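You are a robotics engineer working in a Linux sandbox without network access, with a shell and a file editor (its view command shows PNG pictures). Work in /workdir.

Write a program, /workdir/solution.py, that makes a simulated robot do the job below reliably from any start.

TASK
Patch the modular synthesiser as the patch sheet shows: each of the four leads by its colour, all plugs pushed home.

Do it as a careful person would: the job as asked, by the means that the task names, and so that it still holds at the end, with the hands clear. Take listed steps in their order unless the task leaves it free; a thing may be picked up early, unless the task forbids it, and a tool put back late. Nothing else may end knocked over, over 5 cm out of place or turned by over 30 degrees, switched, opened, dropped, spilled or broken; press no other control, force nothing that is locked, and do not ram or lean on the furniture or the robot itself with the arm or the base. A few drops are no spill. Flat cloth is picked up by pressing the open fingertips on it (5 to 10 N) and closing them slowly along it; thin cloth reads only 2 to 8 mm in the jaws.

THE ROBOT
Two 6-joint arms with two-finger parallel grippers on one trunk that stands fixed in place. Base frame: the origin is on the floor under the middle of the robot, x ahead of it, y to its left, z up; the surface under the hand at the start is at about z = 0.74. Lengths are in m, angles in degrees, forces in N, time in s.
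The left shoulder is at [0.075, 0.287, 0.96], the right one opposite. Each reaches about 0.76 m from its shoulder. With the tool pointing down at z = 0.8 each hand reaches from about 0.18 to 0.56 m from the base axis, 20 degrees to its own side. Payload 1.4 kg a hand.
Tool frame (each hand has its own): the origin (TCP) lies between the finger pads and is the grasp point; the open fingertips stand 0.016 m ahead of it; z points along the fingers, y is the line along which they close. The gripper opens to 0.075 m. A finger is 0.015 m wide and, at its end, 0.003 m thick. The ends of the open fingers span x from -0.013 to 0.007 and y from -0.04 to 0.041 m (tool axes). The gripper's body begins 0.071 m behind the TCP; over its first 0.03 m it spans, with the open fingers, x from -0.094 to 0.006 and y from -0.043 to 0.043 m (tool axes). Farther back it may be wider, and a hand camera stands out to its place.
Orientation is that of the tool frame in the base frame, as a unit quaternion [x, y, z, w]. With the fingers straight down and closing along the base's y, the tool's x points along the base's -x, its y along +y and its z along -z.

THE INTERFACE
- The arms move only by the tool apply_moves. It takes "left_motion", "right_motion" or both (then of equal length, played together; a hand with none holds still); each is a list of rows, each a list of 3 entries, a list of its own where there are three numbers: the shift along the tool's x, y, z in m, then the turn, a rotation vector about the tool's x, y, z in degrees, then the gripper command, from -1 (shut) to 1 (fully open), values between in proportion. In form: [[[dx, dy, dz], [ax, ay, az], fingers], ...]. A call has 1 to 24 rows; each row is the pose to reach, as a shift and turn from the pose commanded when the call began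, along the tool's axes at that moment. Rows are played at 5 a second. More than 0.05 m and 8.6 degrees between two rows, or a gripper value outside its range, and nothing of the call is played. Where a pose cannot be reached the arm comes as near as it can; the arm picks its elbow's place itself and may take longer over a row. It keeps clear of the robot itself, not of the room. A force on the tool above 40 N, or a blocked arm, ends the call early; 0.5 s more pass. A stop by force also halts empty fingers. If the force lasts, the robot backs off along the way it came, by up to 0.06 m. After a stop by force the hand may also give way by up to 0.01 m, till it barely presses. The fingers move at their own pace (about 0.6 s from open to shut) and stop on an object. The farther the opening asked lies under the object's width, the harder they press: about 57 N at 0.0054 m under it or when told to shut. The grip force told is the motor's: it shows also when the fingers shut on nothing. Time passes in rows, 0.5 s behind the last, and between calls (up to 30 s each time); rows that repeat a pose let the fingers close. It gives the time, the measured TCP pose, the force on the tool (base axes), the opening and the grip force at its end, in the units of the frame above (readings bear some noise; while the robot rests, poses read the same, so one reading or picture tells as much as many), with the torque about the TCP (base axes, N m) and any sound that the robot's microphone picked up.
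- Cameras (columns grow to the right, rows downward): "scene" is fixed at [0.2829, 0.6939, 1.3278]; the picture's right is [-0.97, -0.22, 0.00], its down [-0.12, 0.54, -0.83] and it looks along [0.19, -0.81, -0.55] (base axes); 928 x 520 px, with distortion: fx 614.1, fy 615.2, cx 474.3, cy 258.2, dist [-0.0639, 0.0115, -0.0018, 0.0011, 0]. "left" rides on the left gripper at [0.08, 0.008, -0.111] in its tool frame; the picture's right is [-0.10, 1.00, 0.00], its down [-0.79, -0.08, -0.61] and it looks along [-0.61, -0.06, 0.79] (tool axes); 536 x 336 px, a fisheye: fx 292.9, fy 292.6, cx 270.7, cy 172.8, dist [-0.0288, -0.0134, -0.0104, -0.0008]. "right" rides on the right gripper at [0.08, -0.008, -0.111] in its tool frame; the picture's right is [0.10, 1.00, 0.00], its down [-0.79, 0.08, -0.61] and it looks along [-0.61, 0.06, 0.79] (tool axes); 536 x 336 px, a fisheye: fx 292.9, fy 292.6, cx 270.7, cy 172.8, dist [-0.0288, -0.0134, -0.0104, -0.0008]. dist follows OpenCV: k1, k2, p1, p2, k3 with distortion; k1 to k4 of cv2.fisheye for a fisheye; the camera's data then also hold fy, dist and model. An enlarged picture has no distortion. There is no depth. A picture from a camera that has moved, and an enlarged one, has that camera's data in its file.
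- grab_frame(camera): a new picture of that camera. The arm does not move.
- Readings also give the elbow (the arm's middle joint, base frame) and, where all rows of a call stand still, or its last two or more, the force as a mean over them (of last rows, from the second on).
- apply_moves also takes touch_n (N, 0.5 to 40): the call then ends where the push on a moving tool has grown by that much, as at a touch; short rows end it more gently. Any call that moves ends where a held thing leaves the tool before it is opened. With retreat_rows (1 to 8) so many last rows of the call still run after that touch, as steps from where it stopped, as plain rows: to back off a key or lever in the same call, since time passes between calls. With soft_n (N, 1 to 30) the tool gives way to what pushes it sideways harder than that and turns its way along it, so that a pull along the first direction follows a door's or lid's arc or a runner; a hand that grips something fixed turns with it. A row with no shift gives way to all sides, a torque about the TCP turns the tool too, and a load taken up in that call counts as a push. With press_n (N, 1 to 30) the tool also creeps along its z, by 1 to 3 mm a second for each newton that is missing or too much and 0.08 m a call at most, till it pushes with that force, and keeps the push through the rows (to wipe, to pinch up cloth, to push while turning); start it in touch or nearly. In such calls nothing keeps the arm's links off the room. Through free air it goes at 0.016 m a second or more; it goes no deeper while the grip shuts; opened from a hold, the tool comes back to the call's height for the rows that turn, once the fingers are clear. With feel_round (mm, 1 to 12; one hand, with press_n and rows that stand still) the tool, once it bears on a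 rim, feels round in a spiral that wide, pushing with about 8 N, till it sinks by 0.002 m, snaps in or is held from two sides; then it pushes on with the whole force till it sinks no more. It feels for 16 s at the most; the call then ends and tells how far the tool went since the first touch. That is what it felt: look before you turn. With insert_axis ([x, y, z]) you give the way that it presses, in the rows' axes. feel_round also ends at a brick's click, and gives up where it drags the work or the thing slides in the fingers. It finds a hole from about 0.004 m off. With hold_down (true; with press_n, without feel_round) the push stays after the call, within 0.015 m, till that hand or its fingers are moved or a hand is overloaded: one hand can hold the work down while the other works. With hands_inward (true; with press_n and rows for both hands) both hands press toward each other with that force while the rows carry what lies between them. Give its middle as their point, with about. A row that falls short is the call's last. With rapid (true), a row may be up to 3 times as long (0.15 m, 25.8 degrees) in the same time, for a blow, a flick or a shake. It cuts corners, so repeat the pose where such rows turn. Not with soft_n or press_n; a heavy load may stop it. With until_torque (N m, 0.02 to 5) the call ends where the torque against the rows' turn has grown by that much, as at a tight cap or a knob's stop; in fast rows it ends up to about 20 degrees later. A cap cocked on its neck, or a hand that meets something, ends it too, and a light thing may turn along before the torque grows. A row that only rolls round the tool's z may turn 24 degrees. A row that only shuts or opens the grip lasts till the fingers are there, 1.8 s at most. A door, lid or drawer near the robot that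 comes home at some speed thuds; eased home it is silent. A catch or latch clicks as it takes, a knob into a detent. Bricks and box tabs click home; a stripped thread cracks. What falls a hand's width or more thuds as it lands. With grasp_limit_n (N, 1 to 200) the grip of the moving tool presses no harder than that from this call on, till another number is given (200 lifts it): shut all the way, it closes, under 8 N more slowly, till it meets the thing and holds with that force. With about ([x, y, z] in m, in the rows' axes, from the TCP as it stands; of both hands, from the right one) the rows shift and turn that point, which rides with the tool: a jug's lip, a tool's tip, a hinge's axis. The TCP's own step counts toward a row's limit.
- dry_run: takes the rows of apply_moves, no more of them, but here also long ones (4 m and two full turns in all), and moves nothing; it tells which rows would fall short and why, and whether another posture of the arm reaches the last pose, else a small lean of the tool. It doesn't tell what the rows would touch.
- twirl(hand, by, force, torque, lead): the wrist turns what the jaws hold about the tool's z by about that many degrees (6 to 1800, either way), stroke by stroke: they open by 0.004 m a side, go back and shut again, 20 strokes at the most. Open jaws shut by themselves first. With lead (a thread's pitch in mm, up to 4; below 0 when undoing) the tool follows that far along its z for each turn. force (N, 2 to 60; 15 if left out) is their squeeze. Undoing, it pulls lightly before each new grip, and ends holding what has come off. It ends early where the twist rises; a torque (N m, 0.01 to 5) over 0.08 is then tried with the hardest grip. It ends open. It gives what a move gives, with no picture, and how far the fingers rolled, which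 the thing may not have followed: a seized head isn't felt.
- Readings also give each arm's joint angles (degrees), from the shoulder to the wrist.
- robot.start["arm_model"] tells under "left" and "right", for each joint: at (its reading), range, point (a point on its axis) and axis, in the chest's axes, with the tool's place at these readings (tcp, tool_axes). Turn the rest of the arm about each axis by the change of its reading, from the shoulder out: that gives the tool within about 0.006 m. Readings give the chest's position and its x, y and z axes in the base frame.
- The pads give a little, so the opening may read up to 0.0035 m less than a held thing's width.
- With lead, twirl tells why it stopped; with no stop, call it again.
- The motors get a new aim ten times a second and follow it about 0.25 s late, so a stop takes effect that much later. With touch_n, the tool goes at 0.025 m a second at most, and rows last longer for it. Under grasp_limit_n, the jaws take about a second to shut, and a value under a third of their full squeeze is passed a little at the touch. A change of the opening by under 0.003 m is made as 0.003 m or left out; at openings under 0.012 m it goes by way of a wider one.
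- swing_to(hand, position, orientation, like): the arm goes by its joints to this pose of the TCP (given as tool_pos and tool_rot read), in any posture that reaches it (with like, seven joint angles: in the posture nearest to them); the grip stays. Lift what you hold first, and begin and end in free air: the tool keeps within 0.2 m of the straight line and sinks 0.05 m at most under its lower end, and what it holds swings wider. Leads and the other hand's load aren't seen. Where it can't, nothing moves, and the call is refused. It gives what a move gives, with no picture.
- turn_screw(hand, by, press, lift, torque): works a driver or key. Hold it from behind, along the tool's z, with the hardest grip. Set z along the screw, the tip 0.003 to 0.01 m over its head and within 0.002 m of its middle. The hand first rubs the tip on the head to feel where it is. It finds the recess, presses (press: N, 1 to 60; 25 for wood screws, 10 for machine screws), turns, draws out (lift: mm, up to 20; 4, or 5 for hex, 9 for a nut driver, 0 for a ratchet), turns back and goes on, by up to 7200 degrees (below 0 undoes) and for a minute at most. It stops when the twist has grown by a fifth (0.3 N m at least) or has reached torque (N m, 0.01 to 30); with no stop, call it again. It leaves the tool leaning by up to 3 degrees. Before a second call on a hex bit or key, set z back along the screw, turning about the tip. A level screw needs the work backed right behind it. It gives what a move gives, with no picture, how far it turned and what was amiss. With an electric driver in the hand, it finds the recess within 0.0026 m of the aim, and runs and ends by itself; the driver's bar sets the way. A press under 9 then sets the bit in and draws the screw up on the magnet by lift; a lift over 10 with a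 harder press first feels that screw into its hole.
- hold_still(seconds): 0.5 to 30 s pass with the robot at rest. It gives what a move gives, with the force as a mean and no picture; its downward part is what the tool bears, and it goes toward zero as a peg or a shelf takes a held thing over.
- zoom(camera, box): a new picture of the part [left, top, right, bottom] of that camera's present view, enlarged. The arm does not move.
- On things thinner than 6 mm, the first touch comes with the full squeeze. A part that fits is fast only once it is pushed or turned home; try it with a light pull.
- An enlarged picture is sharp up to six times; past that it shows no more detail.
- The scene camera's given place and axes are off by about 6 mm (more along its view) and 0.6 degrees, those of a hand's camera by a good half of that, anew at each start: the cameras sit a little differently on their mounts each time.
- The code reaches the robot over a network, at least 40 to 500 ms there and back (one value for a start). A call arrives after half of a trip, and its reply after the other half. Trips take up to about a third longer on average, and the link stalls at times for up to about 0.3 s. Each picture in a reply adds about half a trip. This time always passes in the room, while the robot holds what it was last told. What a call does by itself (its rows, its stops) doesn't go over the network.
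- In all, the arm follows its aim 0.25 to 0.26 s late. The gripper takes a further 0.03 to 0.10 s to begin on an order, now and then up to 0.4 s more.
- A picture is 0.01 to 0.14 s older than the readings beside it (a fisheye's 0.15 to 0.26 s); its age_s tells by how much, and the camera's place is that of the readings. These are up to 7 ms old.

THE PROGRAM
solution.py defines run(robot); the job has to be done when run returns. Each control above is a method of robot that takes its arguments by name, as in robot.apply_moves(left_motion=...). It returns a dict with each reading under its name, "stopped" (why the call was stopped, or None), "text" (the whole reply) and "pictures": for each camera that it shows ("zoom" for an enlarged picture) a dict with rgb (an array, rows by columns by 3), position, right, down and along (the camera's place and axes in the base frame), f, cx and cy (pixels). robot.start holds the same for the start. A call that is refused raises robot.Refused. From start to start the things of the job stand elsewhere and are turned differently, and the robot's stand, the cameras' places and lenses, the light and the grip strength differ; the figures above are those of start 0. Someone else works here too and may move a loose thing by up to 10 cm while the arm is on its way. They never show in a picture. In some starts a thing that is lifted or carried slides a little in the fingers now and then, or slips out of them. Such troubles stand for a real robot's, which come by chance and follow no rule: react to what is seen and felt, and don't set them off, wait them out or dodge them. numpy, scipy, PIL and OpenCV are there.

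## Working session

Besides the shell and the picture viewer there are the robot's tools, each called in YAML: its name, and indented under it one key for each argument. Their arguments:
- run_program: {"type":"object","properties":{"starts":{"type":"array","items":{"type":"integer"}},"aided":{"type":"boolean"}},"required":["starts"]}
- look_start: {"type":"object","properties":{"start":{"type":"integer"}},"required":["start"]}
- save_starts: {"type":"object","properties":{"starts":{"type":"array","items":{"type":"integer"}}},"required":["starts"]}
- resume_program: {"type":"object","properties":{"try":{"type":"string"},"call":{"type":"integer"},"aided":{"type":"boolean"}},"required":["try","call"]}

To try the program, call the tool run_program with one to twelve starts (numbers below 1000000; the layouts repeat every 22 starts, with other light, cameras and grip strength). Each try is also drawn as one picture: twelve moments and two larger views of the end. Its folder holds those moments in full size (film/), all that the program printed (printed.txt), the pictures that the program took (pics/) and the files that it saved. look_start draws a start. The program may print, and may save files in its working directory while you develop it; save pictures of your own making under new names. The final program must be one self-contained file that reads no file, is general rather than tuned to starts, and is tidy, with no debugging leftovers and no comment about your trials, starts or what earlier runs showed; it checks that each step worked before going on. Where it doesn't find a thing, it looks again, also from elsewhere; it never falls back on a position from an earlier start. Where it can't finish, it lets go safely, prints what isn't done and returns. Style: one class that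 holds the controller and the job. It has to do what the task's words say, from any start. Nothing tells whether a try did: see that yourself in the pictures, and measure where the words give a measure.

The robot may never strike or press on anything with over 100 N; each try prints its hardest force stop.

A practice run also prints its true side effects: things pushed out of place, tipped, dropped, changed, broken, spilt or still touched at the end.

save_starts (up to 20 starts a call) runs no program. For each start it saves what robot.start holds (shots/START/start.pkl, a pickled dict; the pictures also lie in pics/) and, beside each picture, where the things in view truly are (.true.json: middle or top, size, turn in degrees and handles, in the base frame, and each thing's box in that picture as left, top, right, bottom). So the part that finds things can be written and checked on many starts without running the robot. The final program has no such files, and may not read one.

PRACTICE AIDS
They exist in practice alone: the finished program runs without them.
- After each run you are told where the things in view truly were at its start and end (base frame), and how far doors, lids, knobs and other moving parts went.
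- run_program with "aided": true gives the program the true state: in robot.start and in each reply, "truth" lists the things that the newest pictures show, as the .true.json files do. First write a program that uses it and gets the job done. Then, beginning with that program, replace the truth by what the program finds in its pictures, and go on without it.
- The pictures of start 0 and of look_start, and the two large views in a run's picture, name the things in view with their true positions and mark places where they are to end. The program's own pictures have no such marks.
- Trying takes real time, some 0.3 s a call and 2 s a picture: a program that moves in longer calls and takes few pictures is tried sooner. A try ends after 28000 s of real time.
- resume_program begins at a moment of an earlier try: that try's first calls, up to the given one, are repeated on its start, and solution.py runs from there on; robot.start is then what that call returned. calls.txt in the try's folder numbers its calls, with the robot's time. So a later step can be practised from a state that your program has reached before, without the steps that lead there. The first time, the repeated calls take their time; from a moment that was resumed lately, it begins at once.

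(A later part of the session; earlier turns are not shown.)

```bash
cd /workdir && ls && wc -l src/*.py devlog.py && cat build.sh && cat src/0_head.py src/a_geom.py
```

```text
__pycache__
build.sh
cal.pkl
dev.py
devlog.py
e1.py
e2.py
e3.py
ed.py
kin.py
lay.py
mont.py
ms.py
pics
rect.py
runs
rv.py
shots
sm.py
solution.py
src
start0
t1.py
t10.py
t11.py
t12.py
t13.py
t14.py
t15.py
t16.py
t17.py
t18.py
t19.py
t2.py
t20.py
t21.py
t22.py
t23.py
t24.py
t25.py
t3.py
t4.py
t5.py
t6.py
t7.py
t8.py
t8b.py
t9.py
tc.py
tr.sh
tt.sh
tv.py
view
x1.py
x2.py
x3.py
   58 src/0_head.py
   60 src/a_geom.py
  216 src/b_panel.py
  164 src/c_plugs.py
  113 src/d_arms.py
  608 src/e_job.py
   92 devlog.py
 1311 total
#!/bin/bash
# ./build.sh [final | experiment.py]
cd /workdir; cat src/[0a-z]_*.py > solution.py
[ "$1" = final ] || cat devlog.py $1 >> solution.py
python -m py_compile solution.py && wc -l solution.py
from types import SimpleNamespace

import cv2
import numpy as np
from numpy.linalg import inv, norm
from scipy import ndimage
from scipy.optimize import least_squares
from scipy.spatial.transform import Rotation

TABLE_Z = 0.74
PANEL_Z = 0.798
PANEL_DEPTH = 0.13
MODULE_WIDTH = 0.06
KNOB_X = 0.0225
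RING_RADIUS = 0.00525
JACKS = {name: np.array([x, y, 0.0]) for name, x, y in [
    ("OSCILLATOR RAMP", -0.012, 0.135), ("OSCILLATOR PULSE", -0.012, 0.105), ("OSCILLATOR PITCH", -0.045, 0.12),
    ("FILTER IN", -0.012, 0.075), ("FILTER OUT", -0.012, 0.045), ("FILTER CUTOFF", -0.045, 0.06),
    ("WAVE SINE", -0.012, 0.015), ("WAVE STEP", -0.012, -0.015),
    ("ENVELOPE GATE", -0.012, -0.045), ("ENVELOPE OUT", -0.012, -0.075),
    ("AMPLIFIER IN", -0.012, -0.105), ("AMPLIFIER OUT", -0.012, -0.135), ("AMPLIFIER LEVEL", -0.045, -0.12)]}
MODULE_COLOURS = np.array([[180, 191, 203], [70, 73, 82], [143, 184, 206], [197, 197, 168], [74, 85, 100]], float)
RING_COLOUR = np.array([122, 134, 146.])
SCREW_COLOUR = np.array([178, 187, 198.])
CASE_COLOUR = np.array([30, 33, 35.])
CHEEK_COLOUR = np.array([150, 110, 90.])
PAPER_COLOUR = np.array([210, 213, 205.])



COLOURS = ("red", "blue", "yellow", "green")
PIN_LENGTH = 0.014
BARREL_LENGTH = 0.026
BARREL_RADIUS = 0.0051
# A plug's outline. Sides: distance from the barrel's face, radius, taper. Rims: distance, radius, offset, facing.
PLUG_SIDES = np.array([[along, BARREL_RADIUS, 0] for along in np.linspace(0.002, 0.0245, 16)]
                      + [[0.0006, 0.00485, -0.4], [0.0275, 0.0034, 0], [0.0287, 0.0034, 0], [0.031, 0.003, 0]])
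PLUG_RIMS = np.array([[0, 0.00455, side, -1] for side in np.linspace(0.0021, 0.0039, 6)]
                     + [[0.026, 0.0047, side, 1] for side in (0.0038, 0.004, 0.0042)])

MAP_CORNER, MAP_CELL, MAP_SHAPE = np.array([0.15, -0.5, TABLE_Z + 0.002]), 0.004, (110, 250)

SIDES = {"left": 1, "right": -1}
OTHER = {"left": "right", "right": "left"}
STIFFNESS = np.array([80, 80, 80, 10, 10, 10.])
GREATEST_LAG = 0.195
GREATEST_TWIST = 0.39
FULL_WIDTH = 0.075
PICK_WIDTH = 0.03
CAGE_WIDTH = 0.0135
FINGERTIP = 0.016
GRIP_PLACE = 0.011
PICK_PITCH = -30
BENCH_EDGE, BENCH_TOP = 0.17, 0.87
WIDE_BOX = [100, 0, 436, 336]
FINGER_BOX = [165, 60, 375, 270]
PANEL_BOX = [150, 0, 390, 240]
PLUG_BOX = [210, 90, 330, 210]
# ---------------------------------------------------------------- geometry

def frame(position=(0, 0, 0), rotation=np.eye(3)):
    """The 4 x 4 pose of a position and a rotation matrix."""
    pose = np.eye(4)
    pose[:3, :3], pose[:3, 3] = rotation, position
    return pose


def turn(vector):
    """The rotation matrix of a rotation vector in radians."""
    return cv2.Rodrigues(np.array(vector, float))[0]


def turn_vector(rotation):
    return Rotation.from_matrix(rotation).as_rotvec()


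def flat_frame(position, heading):
    """A level frame whose x axis has this heading in degrees."""
    return frame(position, turn([0, 0, np.radians(heading)]))


def heading_of(pose):
    return np.degrees(np.arctan2(pose[1, 0], pose[0, 0]))


def shifted(pose, shift):
    return frame(pose[:3, 3] + shift, pose[:3, :3])


def nudged(pose, step, centre):
    """The pose shifted by step[:3] and turned by step[3:] about a centre, in its parent's axes."""
    rotation = turn(step[3:])
    return frame(centre + rotation @ (pose[:3, 3] - centre) + step[:3], rotation @ pose[:3, :3])


def offset(pose, other, centre):
    """The step that nudges the other pose onto this one."""
    change = pose @ inv(other)
    return np.r_[placed(change, centre) - centre, turn_vector(change[:3, :3])]


def placed(pose, points):
    return np.asarray(points) @ pose[:3, :3].T + pose[:3, 3]


def unit(vectors):
    return vectors / (norm(vectors, axis=-1, keepdims=True) + 1e-12)


def grid(*axes):
    return np.stack(np.meshgrid(*axes, indexing="ij"), -1).reshape(-1, len(axes))




def levelled(panel):
    """A measured pose of the panel, set level at its known height."""
    return flat_frame([*panel[:2, 3], PANEL_Z], heading_of(panel))
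```

```bash
cd /workdir && cat src/b_panel.py src/c_plugs.py
```

```text
# ---------------------------------------------------------------- pictures

def camera_pose(picture):
    axes = np.transpose([picture["right"], picture["down"], picture["along"]])
    return frame(picture["position"], Rotation.from_matrix(axes).as_matrix())


def project(view, points):
    """The pixels of points given in the camera's frame."""
    return points[..., :2] / np.maximum(points[..., 2:], 1e-3) * view.f + view.centre


def sample(image, pixels):
    """The image at an array of pixels, and which of them lie inside it."""
    flat = pixels.reshape(-1, 2).T[::-1]
    layers = [ndimage.map_coordinates(layer, flat, order=1, cval=np.nan) for layer in np.atleast_3d(image).transpose(2, 0, 1)]
    values = np.stack(layers, -1).reshape(*pixels.shape[:-1], len(layers))
    return np.nan_to_num(values), ~np.isnan(values[..., 0])


def opponents(rgb, colour_gain):
    """Brightness and two colour differences of an array of colours."""
    red, green, blue = np.moveaxis(np.asarray(rgb, np.float32), -1, 0)
    return np.stack([(red + green + blue) / 3, colour_gain * (red - blue), colour_gain * (green - (red + blue) / 2)], -1)


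def fit_outline(view, pose, outline, find_edges, reaches, spread):
    """Move a pose in the camera's frame till its outline lies on the picture's edges.

    outline(pose) gives points and outward directions in the camera's frame, find_edges gives each point's
    distance to its edge in pixels (nan where there is none), and spread is how far the first pose may be off
    along and about its own axes. Returns the pose and which points found their edge.
    """
    first = pose
    axes = np.kron(np.eye(2), first[:3, :3])
    prior = np.diag(1 / np.asarray(spread)) @ axes.T
    for reach in reaches:
        points, outward = outline(pose)
        pixels = project(view, points)
        along = project(view, points + 1e-5 * np.cross(outward[0], outward[1])) - pixels
        normals = unit(along[:, ::-1] * [1, -1])
        normals *= np.sign(np.sum(normals * (project(view, points + 1e-5 * outward[0]) - pixels), 1, keepdims=True))
        gaps = find_edges(pixels, normals, reach)
        seen = ~np.isnan(gaps)
        if seen.sum() < 12:
            return pose, np.zeros(len(gaps), bool)
        targets = (pixels + normals * np.nan_to_num(gaps)[:, None])[seen]

        def misses(trial):
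            return np.sum((project(view, outline(trial)[0][seen]) - targets) * normals[seen], 1)

        for scale in np.geomspace(reach / 2, max(reach / 8, reaches[-1] / 4), 4):
            centre = first[:3, 3]
            miss = misses(pose)
            slopes = np.stack([misses(nudged(pose, step, centre)) - miss for step in 1e-6 * np.eye(6)], 1) / 1e-6
            weights = 1 / (1 + (miss / scale) ** 2) / (3 * scale)
            rows = np.vstack([slopes * weights[:, None], prior])
            wanted = -np.r_[miss * weights, prior @ offset(pose, first, centre)]
            pose = nudged(pose, np.linalg.lstsq(rows, wanted, rcond=None)[0], centre)
    seen[seen] = np.abs(misses(pose)) < reaches[-1] / 2
    return pose, seen


def step_edges(view, pixels, normals, reach, steps, least):
    """How far along each normal the picture shows the expected colour step; nan where it shows none."""
    half = int(np.ceil(reach))
    span = np.arange(-half - 2, half + 3.0)
    side = normals[:, ::-1] * [1, -1]
    lines = pixels[:, None] + span[:, None] * normals[:, None]
    profile, inside = sample(view.rgb, np.stack([lines + k * side[:, None] for k in (-1, 0, 1)]))
    profile = opponents(profile.mean(0), 2)
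    change = profile[:, 2:] - profile[:, :-2]
    expected = opponents(steps, 2)
    size = norm(expected, axis=1)
    response = np.sum(change * unit(expected)[:, None], 2)
    likeness = response / (norm(change, axis=2) + 1e-6)
    rating = np.minimum(response / size[:, None], 0.8) * (likeness > 0.8) * (1 - 0.4 * (span[1:-1] / (half + 1)) ** 2)
    peaks = (response[:, 1:-1] >= response[:, :-2]) & (response[:, 1:-1] >= response[:, 2:])
    best = np.argmax(rating[:, 1:-1] * peaks, 1) + 1
    each = np.arange(len(best))
    before, at, after = (response[each, best + k] for k in (-1, 0, 1))
    gaps = span[best + 1] + 0.5 * (after - before) / np.maximum(2 * at - before - after, 1e-6)
    clear = sample(view.clear, pixels)[0][:, 0] > 0.5
    good = inside.all((0, 2)) & clear & peaks[each, best - 1] & (rating[each, best] > least)
    return np.where(good, gaps, np.nan)


# ---------------------------------------------------------------- the panel, and its drawing on the patch sheet

def module_colour(y):
    return MODULE_COLOURS[np.clip(((0.15 - np.asarray(y)) / MODULE_WIDTH).astype(int), 0, 4)]


def panel_edges(solid):
    """Points on the panel's printed edges, the directions across them, and the colour steps that way."""
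    points, across, steps = [], [], []
    for x, y in grid(np.linspace(-0.062, 0.062, 32), [-0.09, -0.03, 0.03, 0.09]):
        points.append([x, y, 0])
        across.append([0, 1, 0])
        steps.append(module_colour(y + 0.01) - module_colour(y - 0.01))
    for y in np.arange(-0.1475, 0.15, 0.005):
        for x in (-PANEL_DEPTH / 2, PANEL_DEPTH / 2):
            if not solid or x < 0 or module_colour(y).mean() < 128:
                points.append([x, y, 0])
                across.append([np.sign(x), 0, 0])
                steps.append((CASE_COLOUR if solid and x < 0 else PAPER_COLOUR) - module_colour(y))
    discs = [(place, RING_RADIUS, RING_COLOUR, 20) for place in JACKS.values()]
    discs += [([x, y + side, 0], 0.0025, SCREW_COLOUR, 8) for x, y, side in grid([-0.0612, 0.0612], [0.06, -0.12], [-0.022, 0.022])]
    for place, radius, colour, count in discs:
        for angle in np.arange(count) * 2 * np.pi / count:
            across.append([np.cos(angle), np.sin(angle), 0])
            points.append(place + radius * np.array(across[-1]))
            steps.append(module_colour(place[1]) - colour)
    return np.array(points), np.array(across, float), np.array(steps, float)


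def panel_patches(solid):
    """Points on and around the panel with their colours, for a rough match."""
    ys = (0.06 * np.arange(-2, 3)[:, None] + [-0.023, -0.008, 0.008, 0.023]).ravel()
    top = grid([-0.057, -0.035, -0.003, 0.005, 0.04], ys, [0])
    parts = [(top, module_colour(top[:, 1]))]
    knobs = grid([KNOB_X - 0.004, KNOB_X + 0.004], (0.06 * np.arange(-2, 3)[:, None] + [-0.004, 0.004]).ravel(), [0])
    if solid:
        parts += [(grid([-0.065], ys, [-0.008, -0.04]), CASE_COLOUR),
                  (grid(np.linspace(-0.06, 0.06, 6), [-0.157, 0.157], [0.002]), CHEEK_COLOUR)]
    else:
        parts += [(knobs, CASE_COLOUR), (grid([-0.069, 0.069], ys, [0]), PAPER_COLOUR)]
    return np.vstack([p for p, _ in parts]), np.vstack([np.broadcast_to(c, p.shape) for p, c in parts])


def likeness_to_panel(view, poses, solid):
    """How well the picture's colours match the panel at each of many poses in the camera's frame."""
    points, colours = panel_patches(solid)
    model = opponents(colours, 2.5)
    image = opponents(cv2.GaussianBlur(view.rgb, (0, 0), 2), 2.5)
    scores = []
    for chunk in np.array_split(poses, len(poses) // 1000 + 1):
        pixels = project(view, points @ chunk[:, :3, :3].transpose(0, 2, 1) + chunk[:, None, :3, 3])
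        kept = np.clip(pixels, 0, np.array(image.shape[1::-1]) - 1)
        column, row = np.moveaxis(np.rint(kept).astype(int), -1, 0)
        weight = ((kept == pixels).all(-1) * view.clear[row, column])[..., None]
        count = weight.sum(1, keepdims=True) + 1e-6
        found, wanted = ((values - (values * weight).sum(1, keepdims=True) / count) * weight for values in (image[row, column], model))
        match = (found * wanted).sum((1, 2)) / np.sqrt(((found ** 2).sum((1, 2)) + 1e3) * ((wanted ** 2).sum((1, 2)) + 1e3))
        scores.append(match * np.minimum(count[:, 0, 0] / len(points), 0.7) ** 0.25)
    return np.concatenate(scores)


def scattered(pose, spread, count, random):
    """Poses strewn about one: shifted along its own axes, and turned about the camera."""
    poses = np.tile(pose, (count, 1, 1))
    steps = random.normal(size=(count, 9)) * np.repeat(spread, 3)
    steps[0] = 0
    own, seen = (Rotation.from_rotvec(steps[:, k:k + 3]).as_matrix() for k in (3, 6))
    poses[:, :3, :3] = seen @ pose[:3, :3] @ own
    poses[:, :3, 3] = (seen @ (pose[:3, 3] + steps[:, :3])[..., None])[..., 0]
    return poses


def fit_panel(view, pose, solid, reaches, spread=(0.02, 0.1)):
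    """The panel's exact pose in the camera's frame from a near one, with the number of jack rings that confirm it."""
    points, across, steps = panel_edges(solid)

    def outline(trial):
        return placed(trial, points), (across @ trial[:3, :3].T, trial[:3, 2])

    def find_edges(pixels, normals, reach):
        ring = np.arange(len(points)) >= len(points) - 20 * len(JACKS) - 64
        gaps = step_edges(view, pixels, normals, reach, steps, 0.15)
        return np.where(ring & (reach > 8), np.nan, gaps)

    pose, seen = fit_outline(view, pose, outline, find_edges, reaches, np.repeat(spread, 3))
    rings = seen[-20 * len(JACKS) - 64:-64].reshape(-1, 20).sum(1)
    return pose, int((rings >= 10).sum()), int(seen.sum())


def match_panel(view, guesses, solid, doubt=1.0):
    """The panel's pose in the camera's frame, sought about the likeliest of the guesses; None if it isn't seen."""
    random = np.random.default_rng(0)
    scores = likeness_to_panel(view, guesses, solid)
    best, best_count = None, 0
    for _ in range(4):
        pose = guesses[np.argmax(scores)]
        scores = np.where(norm(guesses[:, :3, 3] - pose[:3, 3], axis=1) < 0.03, -1, scores)
        for scale in doubt * np.array([1, 1, 0.6, 0.4, 0.25, 0.15]):
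            poses = scattered(pose, scale * np.array([0.005, 0.025, 0.03]), 600, random)
            pose = poses[np.argmax(likeness_to_panel(view, poses, solid))]
        pose, rings, count = fit_panel(view, pose, solid, (16, 12, 8, 5, 3, 2))
        if (rings >= 3 or count >= 250) and count > best_count:
            best, best_count = pose, count
        if rings >= 5 or count >= 300:
            break
    return best


def read_sheet(view, drawing):
    """The two jacks that the sheet's drawing marks with each colour; None unless all of them show."""
    places = np.array(list(JACKS.values()))
    dots = places[:, None] + grid(*[[-0.003, 0, 0.003]] * 2, [0])
    colours = sample(view.rgb, project(view, placed(drawing, dots)))[0]
    patch = {colour: [name for name, share in zip(JACKS, (tint_of(colours, colour) > 0.4).mean(1)) if share > 0.7]
             for colour in COLOURS}
    return patch if all(len(names) == 2 for names in patch.values()) else None


def hand_mask(view, width):
    """1 where a hand camera's picture is not covered by its own gripper."""
    clear = np.ones(view.rgb.shape[:2], np.float32)
    finger = np.array([[0.008, -0.002, 0.018], [-0.014, -0.002, 0.018], [0.008, 0.005, 0.018], [0.008, -0.002, -0.07],
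                       [0.008, 0.034, -0.06], [-0.094, -0.002, -0.07], [-0.094, 0.02, -0.07]]) + [0, width / 2, 0]
    for part in (finger, finger * [1, -1, 1], grid([0.012, -0.094], [-0.06, 0.06], [-0.068, -0.12])):
        pixels = project(view, placed(view.tool, part))
        cv2.fillConvexPoly(clear, cv2.convexHull(np.clip(pixels, -9999, 9999).astype(np.int32)), 0)
    return clear




# ---------------------------------------------------------------- the fingers

def finger_edges(width):
    """Points on the outline of the two fingertips as their camera sees them, the directions out of it and across both."""
    outer = [[0.005, 0.00333 + 0.178 * (FINGERTIP - z), z, 0, 1, 0.178, 1, 0, 0] for z in np.linspace(0.001, 0.015, 20)]
    inner = [[x, 0, FINGERTIP, 0, -1, 0, 0, 0, 1] for x in np.linspace(-0.005, 0.004, 16)]
    end = [[0.006, y, FINGERTIP + 0.0003, 0, 0, 1, 1, 0, 0] for y in np.linspace(0.0012, 0.002, 4)]
    one = np.array(outer + inner + end) + np.eye(9)[1] * width / 2
    return np.split(np.vstack([one, one * np.tile([1, -1, 1], 3)]), 3, axis=1)


def fit_fingers(view, width):
    """The tool's pose in its camera's frame, from the open fingertips; None if they don't stand out."""
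    points, outward, across = finger_edges(width)
    grey = cv2.GaussianBlur(view.rgb.mean(2), (0, 0), 1.5)
    shifts = grid(*[np.arange(-0.012, 0.0121, 0.0005)] * 2, [-0.006, -0.003, 0, 0.003, 0.006])
    inside, outside = (sample(grey, project(view, placed(view.tool, points + gap * outward) + shifts[:, None]))[0][..., 0]
                       for gap in (-0.0007, 0.0007))
    best = shifts[np.argmax(np.clip((outside - inside) / (outside + inside + 10), -0.1, 0.15).sum(1))]

    def outline(trial):
        return placed(trial, points), (outward @ trial[:3, :3].T, across @ trial[:3, :3].T)

    def find_edges(pixels, normals, reach):
        return falling_edges(-np.log(grey + 10), pixels, normals, reach, 0.06)

    pose, seen = fit_outline(view, shifted(view.tool, best), outline, find_edges, (6, 4, 3, 2), [0.01] * 3 + [0.015] * 3)
    return pose if seen.mean() > 0.7 else None


# ---------------------------------------------------------------- the plugs

def tint_of(rgb, colour):
    """About 1 where a picture has a lead's colour, and under a half elsewhere."""
    red, green, blue = np.moveaxis((rgb + 3) / (rgb.sum(-1, keepdims=True) + 9), -1, 0)
    if colour == "red":
        return (red - green - 0.03) / 0.34
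    if colour == "yellow":
        return (np.minimum(red, green) - blue - 0.09) / 0.2
    if colour == "green":
        return (green - np.maximum(red + 0.075, blue)) / 0.19
    return (blue - green) / 0.28


def falling_edges(field, pixels, normals, reach, least):
    """How far along each normal a field falls most steeply; nan where it hardly falls."""
    half = int(np.ceil(reach))
    span = np.arange(-half - 2, half + 3.0)
    lines = pixels[:, None] + span[:, None] * normals[:, None]
    profile, inside = sample(field, np.stack([lines + k * normals[:, None, ::-1] * [1, -1] for k in (-1, 0, 1)]))
    profile = profile.mean(0)[..., 0]
    fall = profile[:, :-2] - profile[:, 2:]
    best = np.argmax(fall[:, 1:-1], 1) + 1
    before, at, after = (fall[np.arange(len(best)), best + k] for k in (-1, 0, 1))
    gaps = span[best + 1] + 0.5 * (after - before) / np.maximum(2 * at - before - after, 1e-6)
    return np.where(inside.all((0, 2)) & (at > least) & (at >= np.maximum(before, after)), gaps, np.nan)


def on_table(view, pixels, height):
    """Where the rays through these pixels come down to a height over the table."""
    rays = np.c_[(pixels - view.centre) / view.f, np.ones(len(pixels))] @ view.pose[:3, :3].T
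    reach = (view.pose[2, 3] - TABLE_Z - height) / np.maximum(-rays[:, 2:], 1e-3)
    return view.pose[:3, 3] + reach * rays


def plug_outline(pose):
    """A plug's coloured outline as a camera at the origin sees it. The pose's x runs from the barrel's face to the cable."""
    axis, face = pose[:3, 0], pose[:3, 3]
    toward = unit((face @ axis) * axis - face)
    sideways = np.cross(axis, toward)
    along, radius, slope = np.tile(PLUG_SIDES, (2, 1)).T[..., None]
    cosine = np.clip((slope * (face @ axis + along) + radius) / -(face @ toward), -0.95, 0.95)
    radial = cosine * toward + np.sqrt(1 - cosine ** 2) * np.repeat([1, -1], len(PLUG_SIDES))[:, None] * sideways
    normals = unit(radial + slope * axis)
    points = face + along * axis + radius * radial
    rim_along, rim_radius, rim_side, rim_way = np.vstack([PLUG_RIMS, PLUG_RIMS * [1, 1, -1, 1]]).T[..., None]
    near = np.sign(rim_way * (face @ axis + rim_along))
    rim_radial = rim_side / rim_radius * sideways + near * np.sqrt(1 - (rim_side / rim_radius) ** 2) * toward
    return (np.vstack([points, face + rim_along * axis + rim_radius * rim_radial]),
            (np.vstack([normals, rim_way * axis]), np.vstack([points, rim_radial])))


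def fit_plug(view, tint, pose, spread):
    """A plug's exact pose in the camera's frame from a near one, and the share of its outline that confirms it."""
    slides = np.linspace(-2.5, 2.5, 41)[:, None, None] * spread[0] * np.array([1, 0, 0])
    barrel, before = (sample(np.clip(tint, 0, 0.7), project(view, placed(pose, grid(stretch, [-0.002, 0, 0.002], [0]) + slides)))[0].mean((1, 2))
                      for stretch in (np.linspace(0.001, 0.008, 8), np.linspace(-0.008, -0.001, 8)))
    pose = pose @ frame(slides[np.argmax(barrel - before - 2 * np.abs(slides[:, 0, 0])), 0])
    field = tint * view.rgb.sum(2)
    level = np.median(sample(field, project(view, placed(pose, grid(np.linspace(0.003, 0.023, 9), [0], [0]))))[0])

    def find_edges(pixels, normals, reach):
        return falling_edges(field, pixels, normals, reach, 0.08 * max(level, 40))

    reaches = np.maximum(np.array([0.003, 0.0015, 0.0008, 0.0005]) * view.f / pose[2, 3], 3)
    pose, seen = fit_outline(view, pose, plug_outline, find_edges, reaches, spread)
    return pose, seen.mean()


def lying_plugs(view, colour):
    """The poses, in the base frame, of the plugs of a colour that lie on the table in a view; the clearest first."""
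    tint = tint_of(view.rgb, colour)
    marked = np.clip(2 * tint - 0.5, 0, 1) * view.clear
    cells = on_table(view, np.argwhere(marked > 0.5)[:, ::-1], BARREL_RADIUS)
    cells = np.unique(np.round(cells[(np.abs(cells[:, :2] - [0.38, 0]) < [0.25, 0.6]).all(1)] / 0.002), axis=0) * 0.002
    cells[:, 2] = TABLE_Z + BARREL_RADIUS

    def marks(points):
        return sample(marked, project(view, placed(inv(view.pose), points)))[0][..., 0]

    cells = cells[marks(cells[:, None] + grid(*[[-0.0025, 0, 0.0025]] * 2, [0])).mean(1) > 0.75][:2000]
    parts = [(grid(np.linspace(-0.011, 0.011, 6), [-0.0033, 0, 0.0033], [0]), 1.0),
             (grid(np.linspace(-0.010, 0.010, 4), [-0.0085, 0.0085], [0]), -0.6),
             (grid([-0.016, -0.02], [-0.003, 0, 0.003], [0]), -0.5),
             (grid([0.016, 0.02, 0.024], [0], [0]), 0.3),
             (grid([0.017, 0.021], [-0.0055, 0.0055], [0]), -0.3)]
    headings = np.arange(0, 360, 10)
    scores = np.array([sum(weight * marks(cells[:, None] + placed(flat_frame(0, heading), points)).mean(1)
                           for points, weight in parts) for heading in headings])
    plugs = []
    while scores.size and scores.max() > 0.9:
        heading, cell = np.unravel_index(np.argmax(scores), scores.shape)
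        scores[:, norm(cells - cells[cell], axis=1) < 0.011] = 0
        guess = inv(view.pose) @ flat_frame(cells[cell], headings[heading]) @ frame([-BARREL_LENGTH / 2, 0, 0])
        pose, share = fit_plug(view, tint, guess, [0.003, 0.01, 0.006, 1e-4, 0.15, 0.3])
        whole = sample(view.clear, project(view, placed(pose, [[-0.008, 0, 0], [0.036, 0, 0]])))[0].min() > 0.5
        pose = view.pose @ pose
        if share > 0.7 and whole and all(norm(middle_of(pose) - middle_of(other)) > 0.008 for other in plugs):
            plugs.append(pose)
    return plugs


def middle_of(plug):
    return placed(plug, [BARREL_LENGTH / 2, 0, 0])


def clutter_map(views, colour):
    """For each cell of the table map: 0 where the views show bare table or this lead, up to 1 where something else lies."""
    cells = grid(*(np.arange(count) * MAP_CELL for count in MAP_SHAPE), [0]) + MAP_CORNER
    seen, bare, taken = np.zeros((3, len(cells)), bool)
    for view in views:
        pixels = project(view, placed(inv(view.pose), cells))
        shown = sample(view.clear, pixels)[0][:, 0] > 0.5
        rgb = sample(cv2.GaussianBlur(view.rgb, (0, 0), 2), pixels)[0]
        middle = shown & (np.abs(cells[:, :2] - [0.33, 0]) < [0.07, 0.2]).all(1)
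        if middle.sum() < 100:
            continue
        ratio = np.log((rgb + 5) / (np.median(rgb[middle], 0) + 5))
        leads = {name: sample(cv2.dilate(tint_of(view.rgb, name), np.ones((7, 7))), pixels)[0][:, 0] > 0.55 for name in COLOURS}
        bare |= shown & (leads.pop(colour) | (np.ptp(ratio, axis=1) < 0.13) & (np.abs(ratio.mean(1)) < 0.6))
        taken |= shown & np.any(list(leads.values()), 0)
        seen |= shown
    other = ndimage.binary_opening((seen & ~bare).reshape(MAP_SHAPE), np.ones((3, 3)))
    return np.maximum(other | taken.reshape(MAP_SHAPE), 0.2 * ~seen.reshape(MAP_SHAPE))


def clutter_about(clutter, plug):
    """How much lies where tilted fingers go down on a plug at this pose."""
    room = grid(np.arange(-0.028, 0.09, MAP_CELL), np.arange(-0.028, 0.03, MAP_CELL), [0])
    weights = np.where(room[:, 0] < 0.05, 1, 0.3) * np.where(np.abs(room[:, 1]) < 0.021, 1, 0.3)
    cells = np.clip(np.rint((placed(plug, room) - MAP_CORNER)[:, :2] / MAP_CELL).astype(int), 0, np.array(MAP_SHAPE) - 1)
    return weights @ clutter[cells[:, 0], cells[:, 1]]
```

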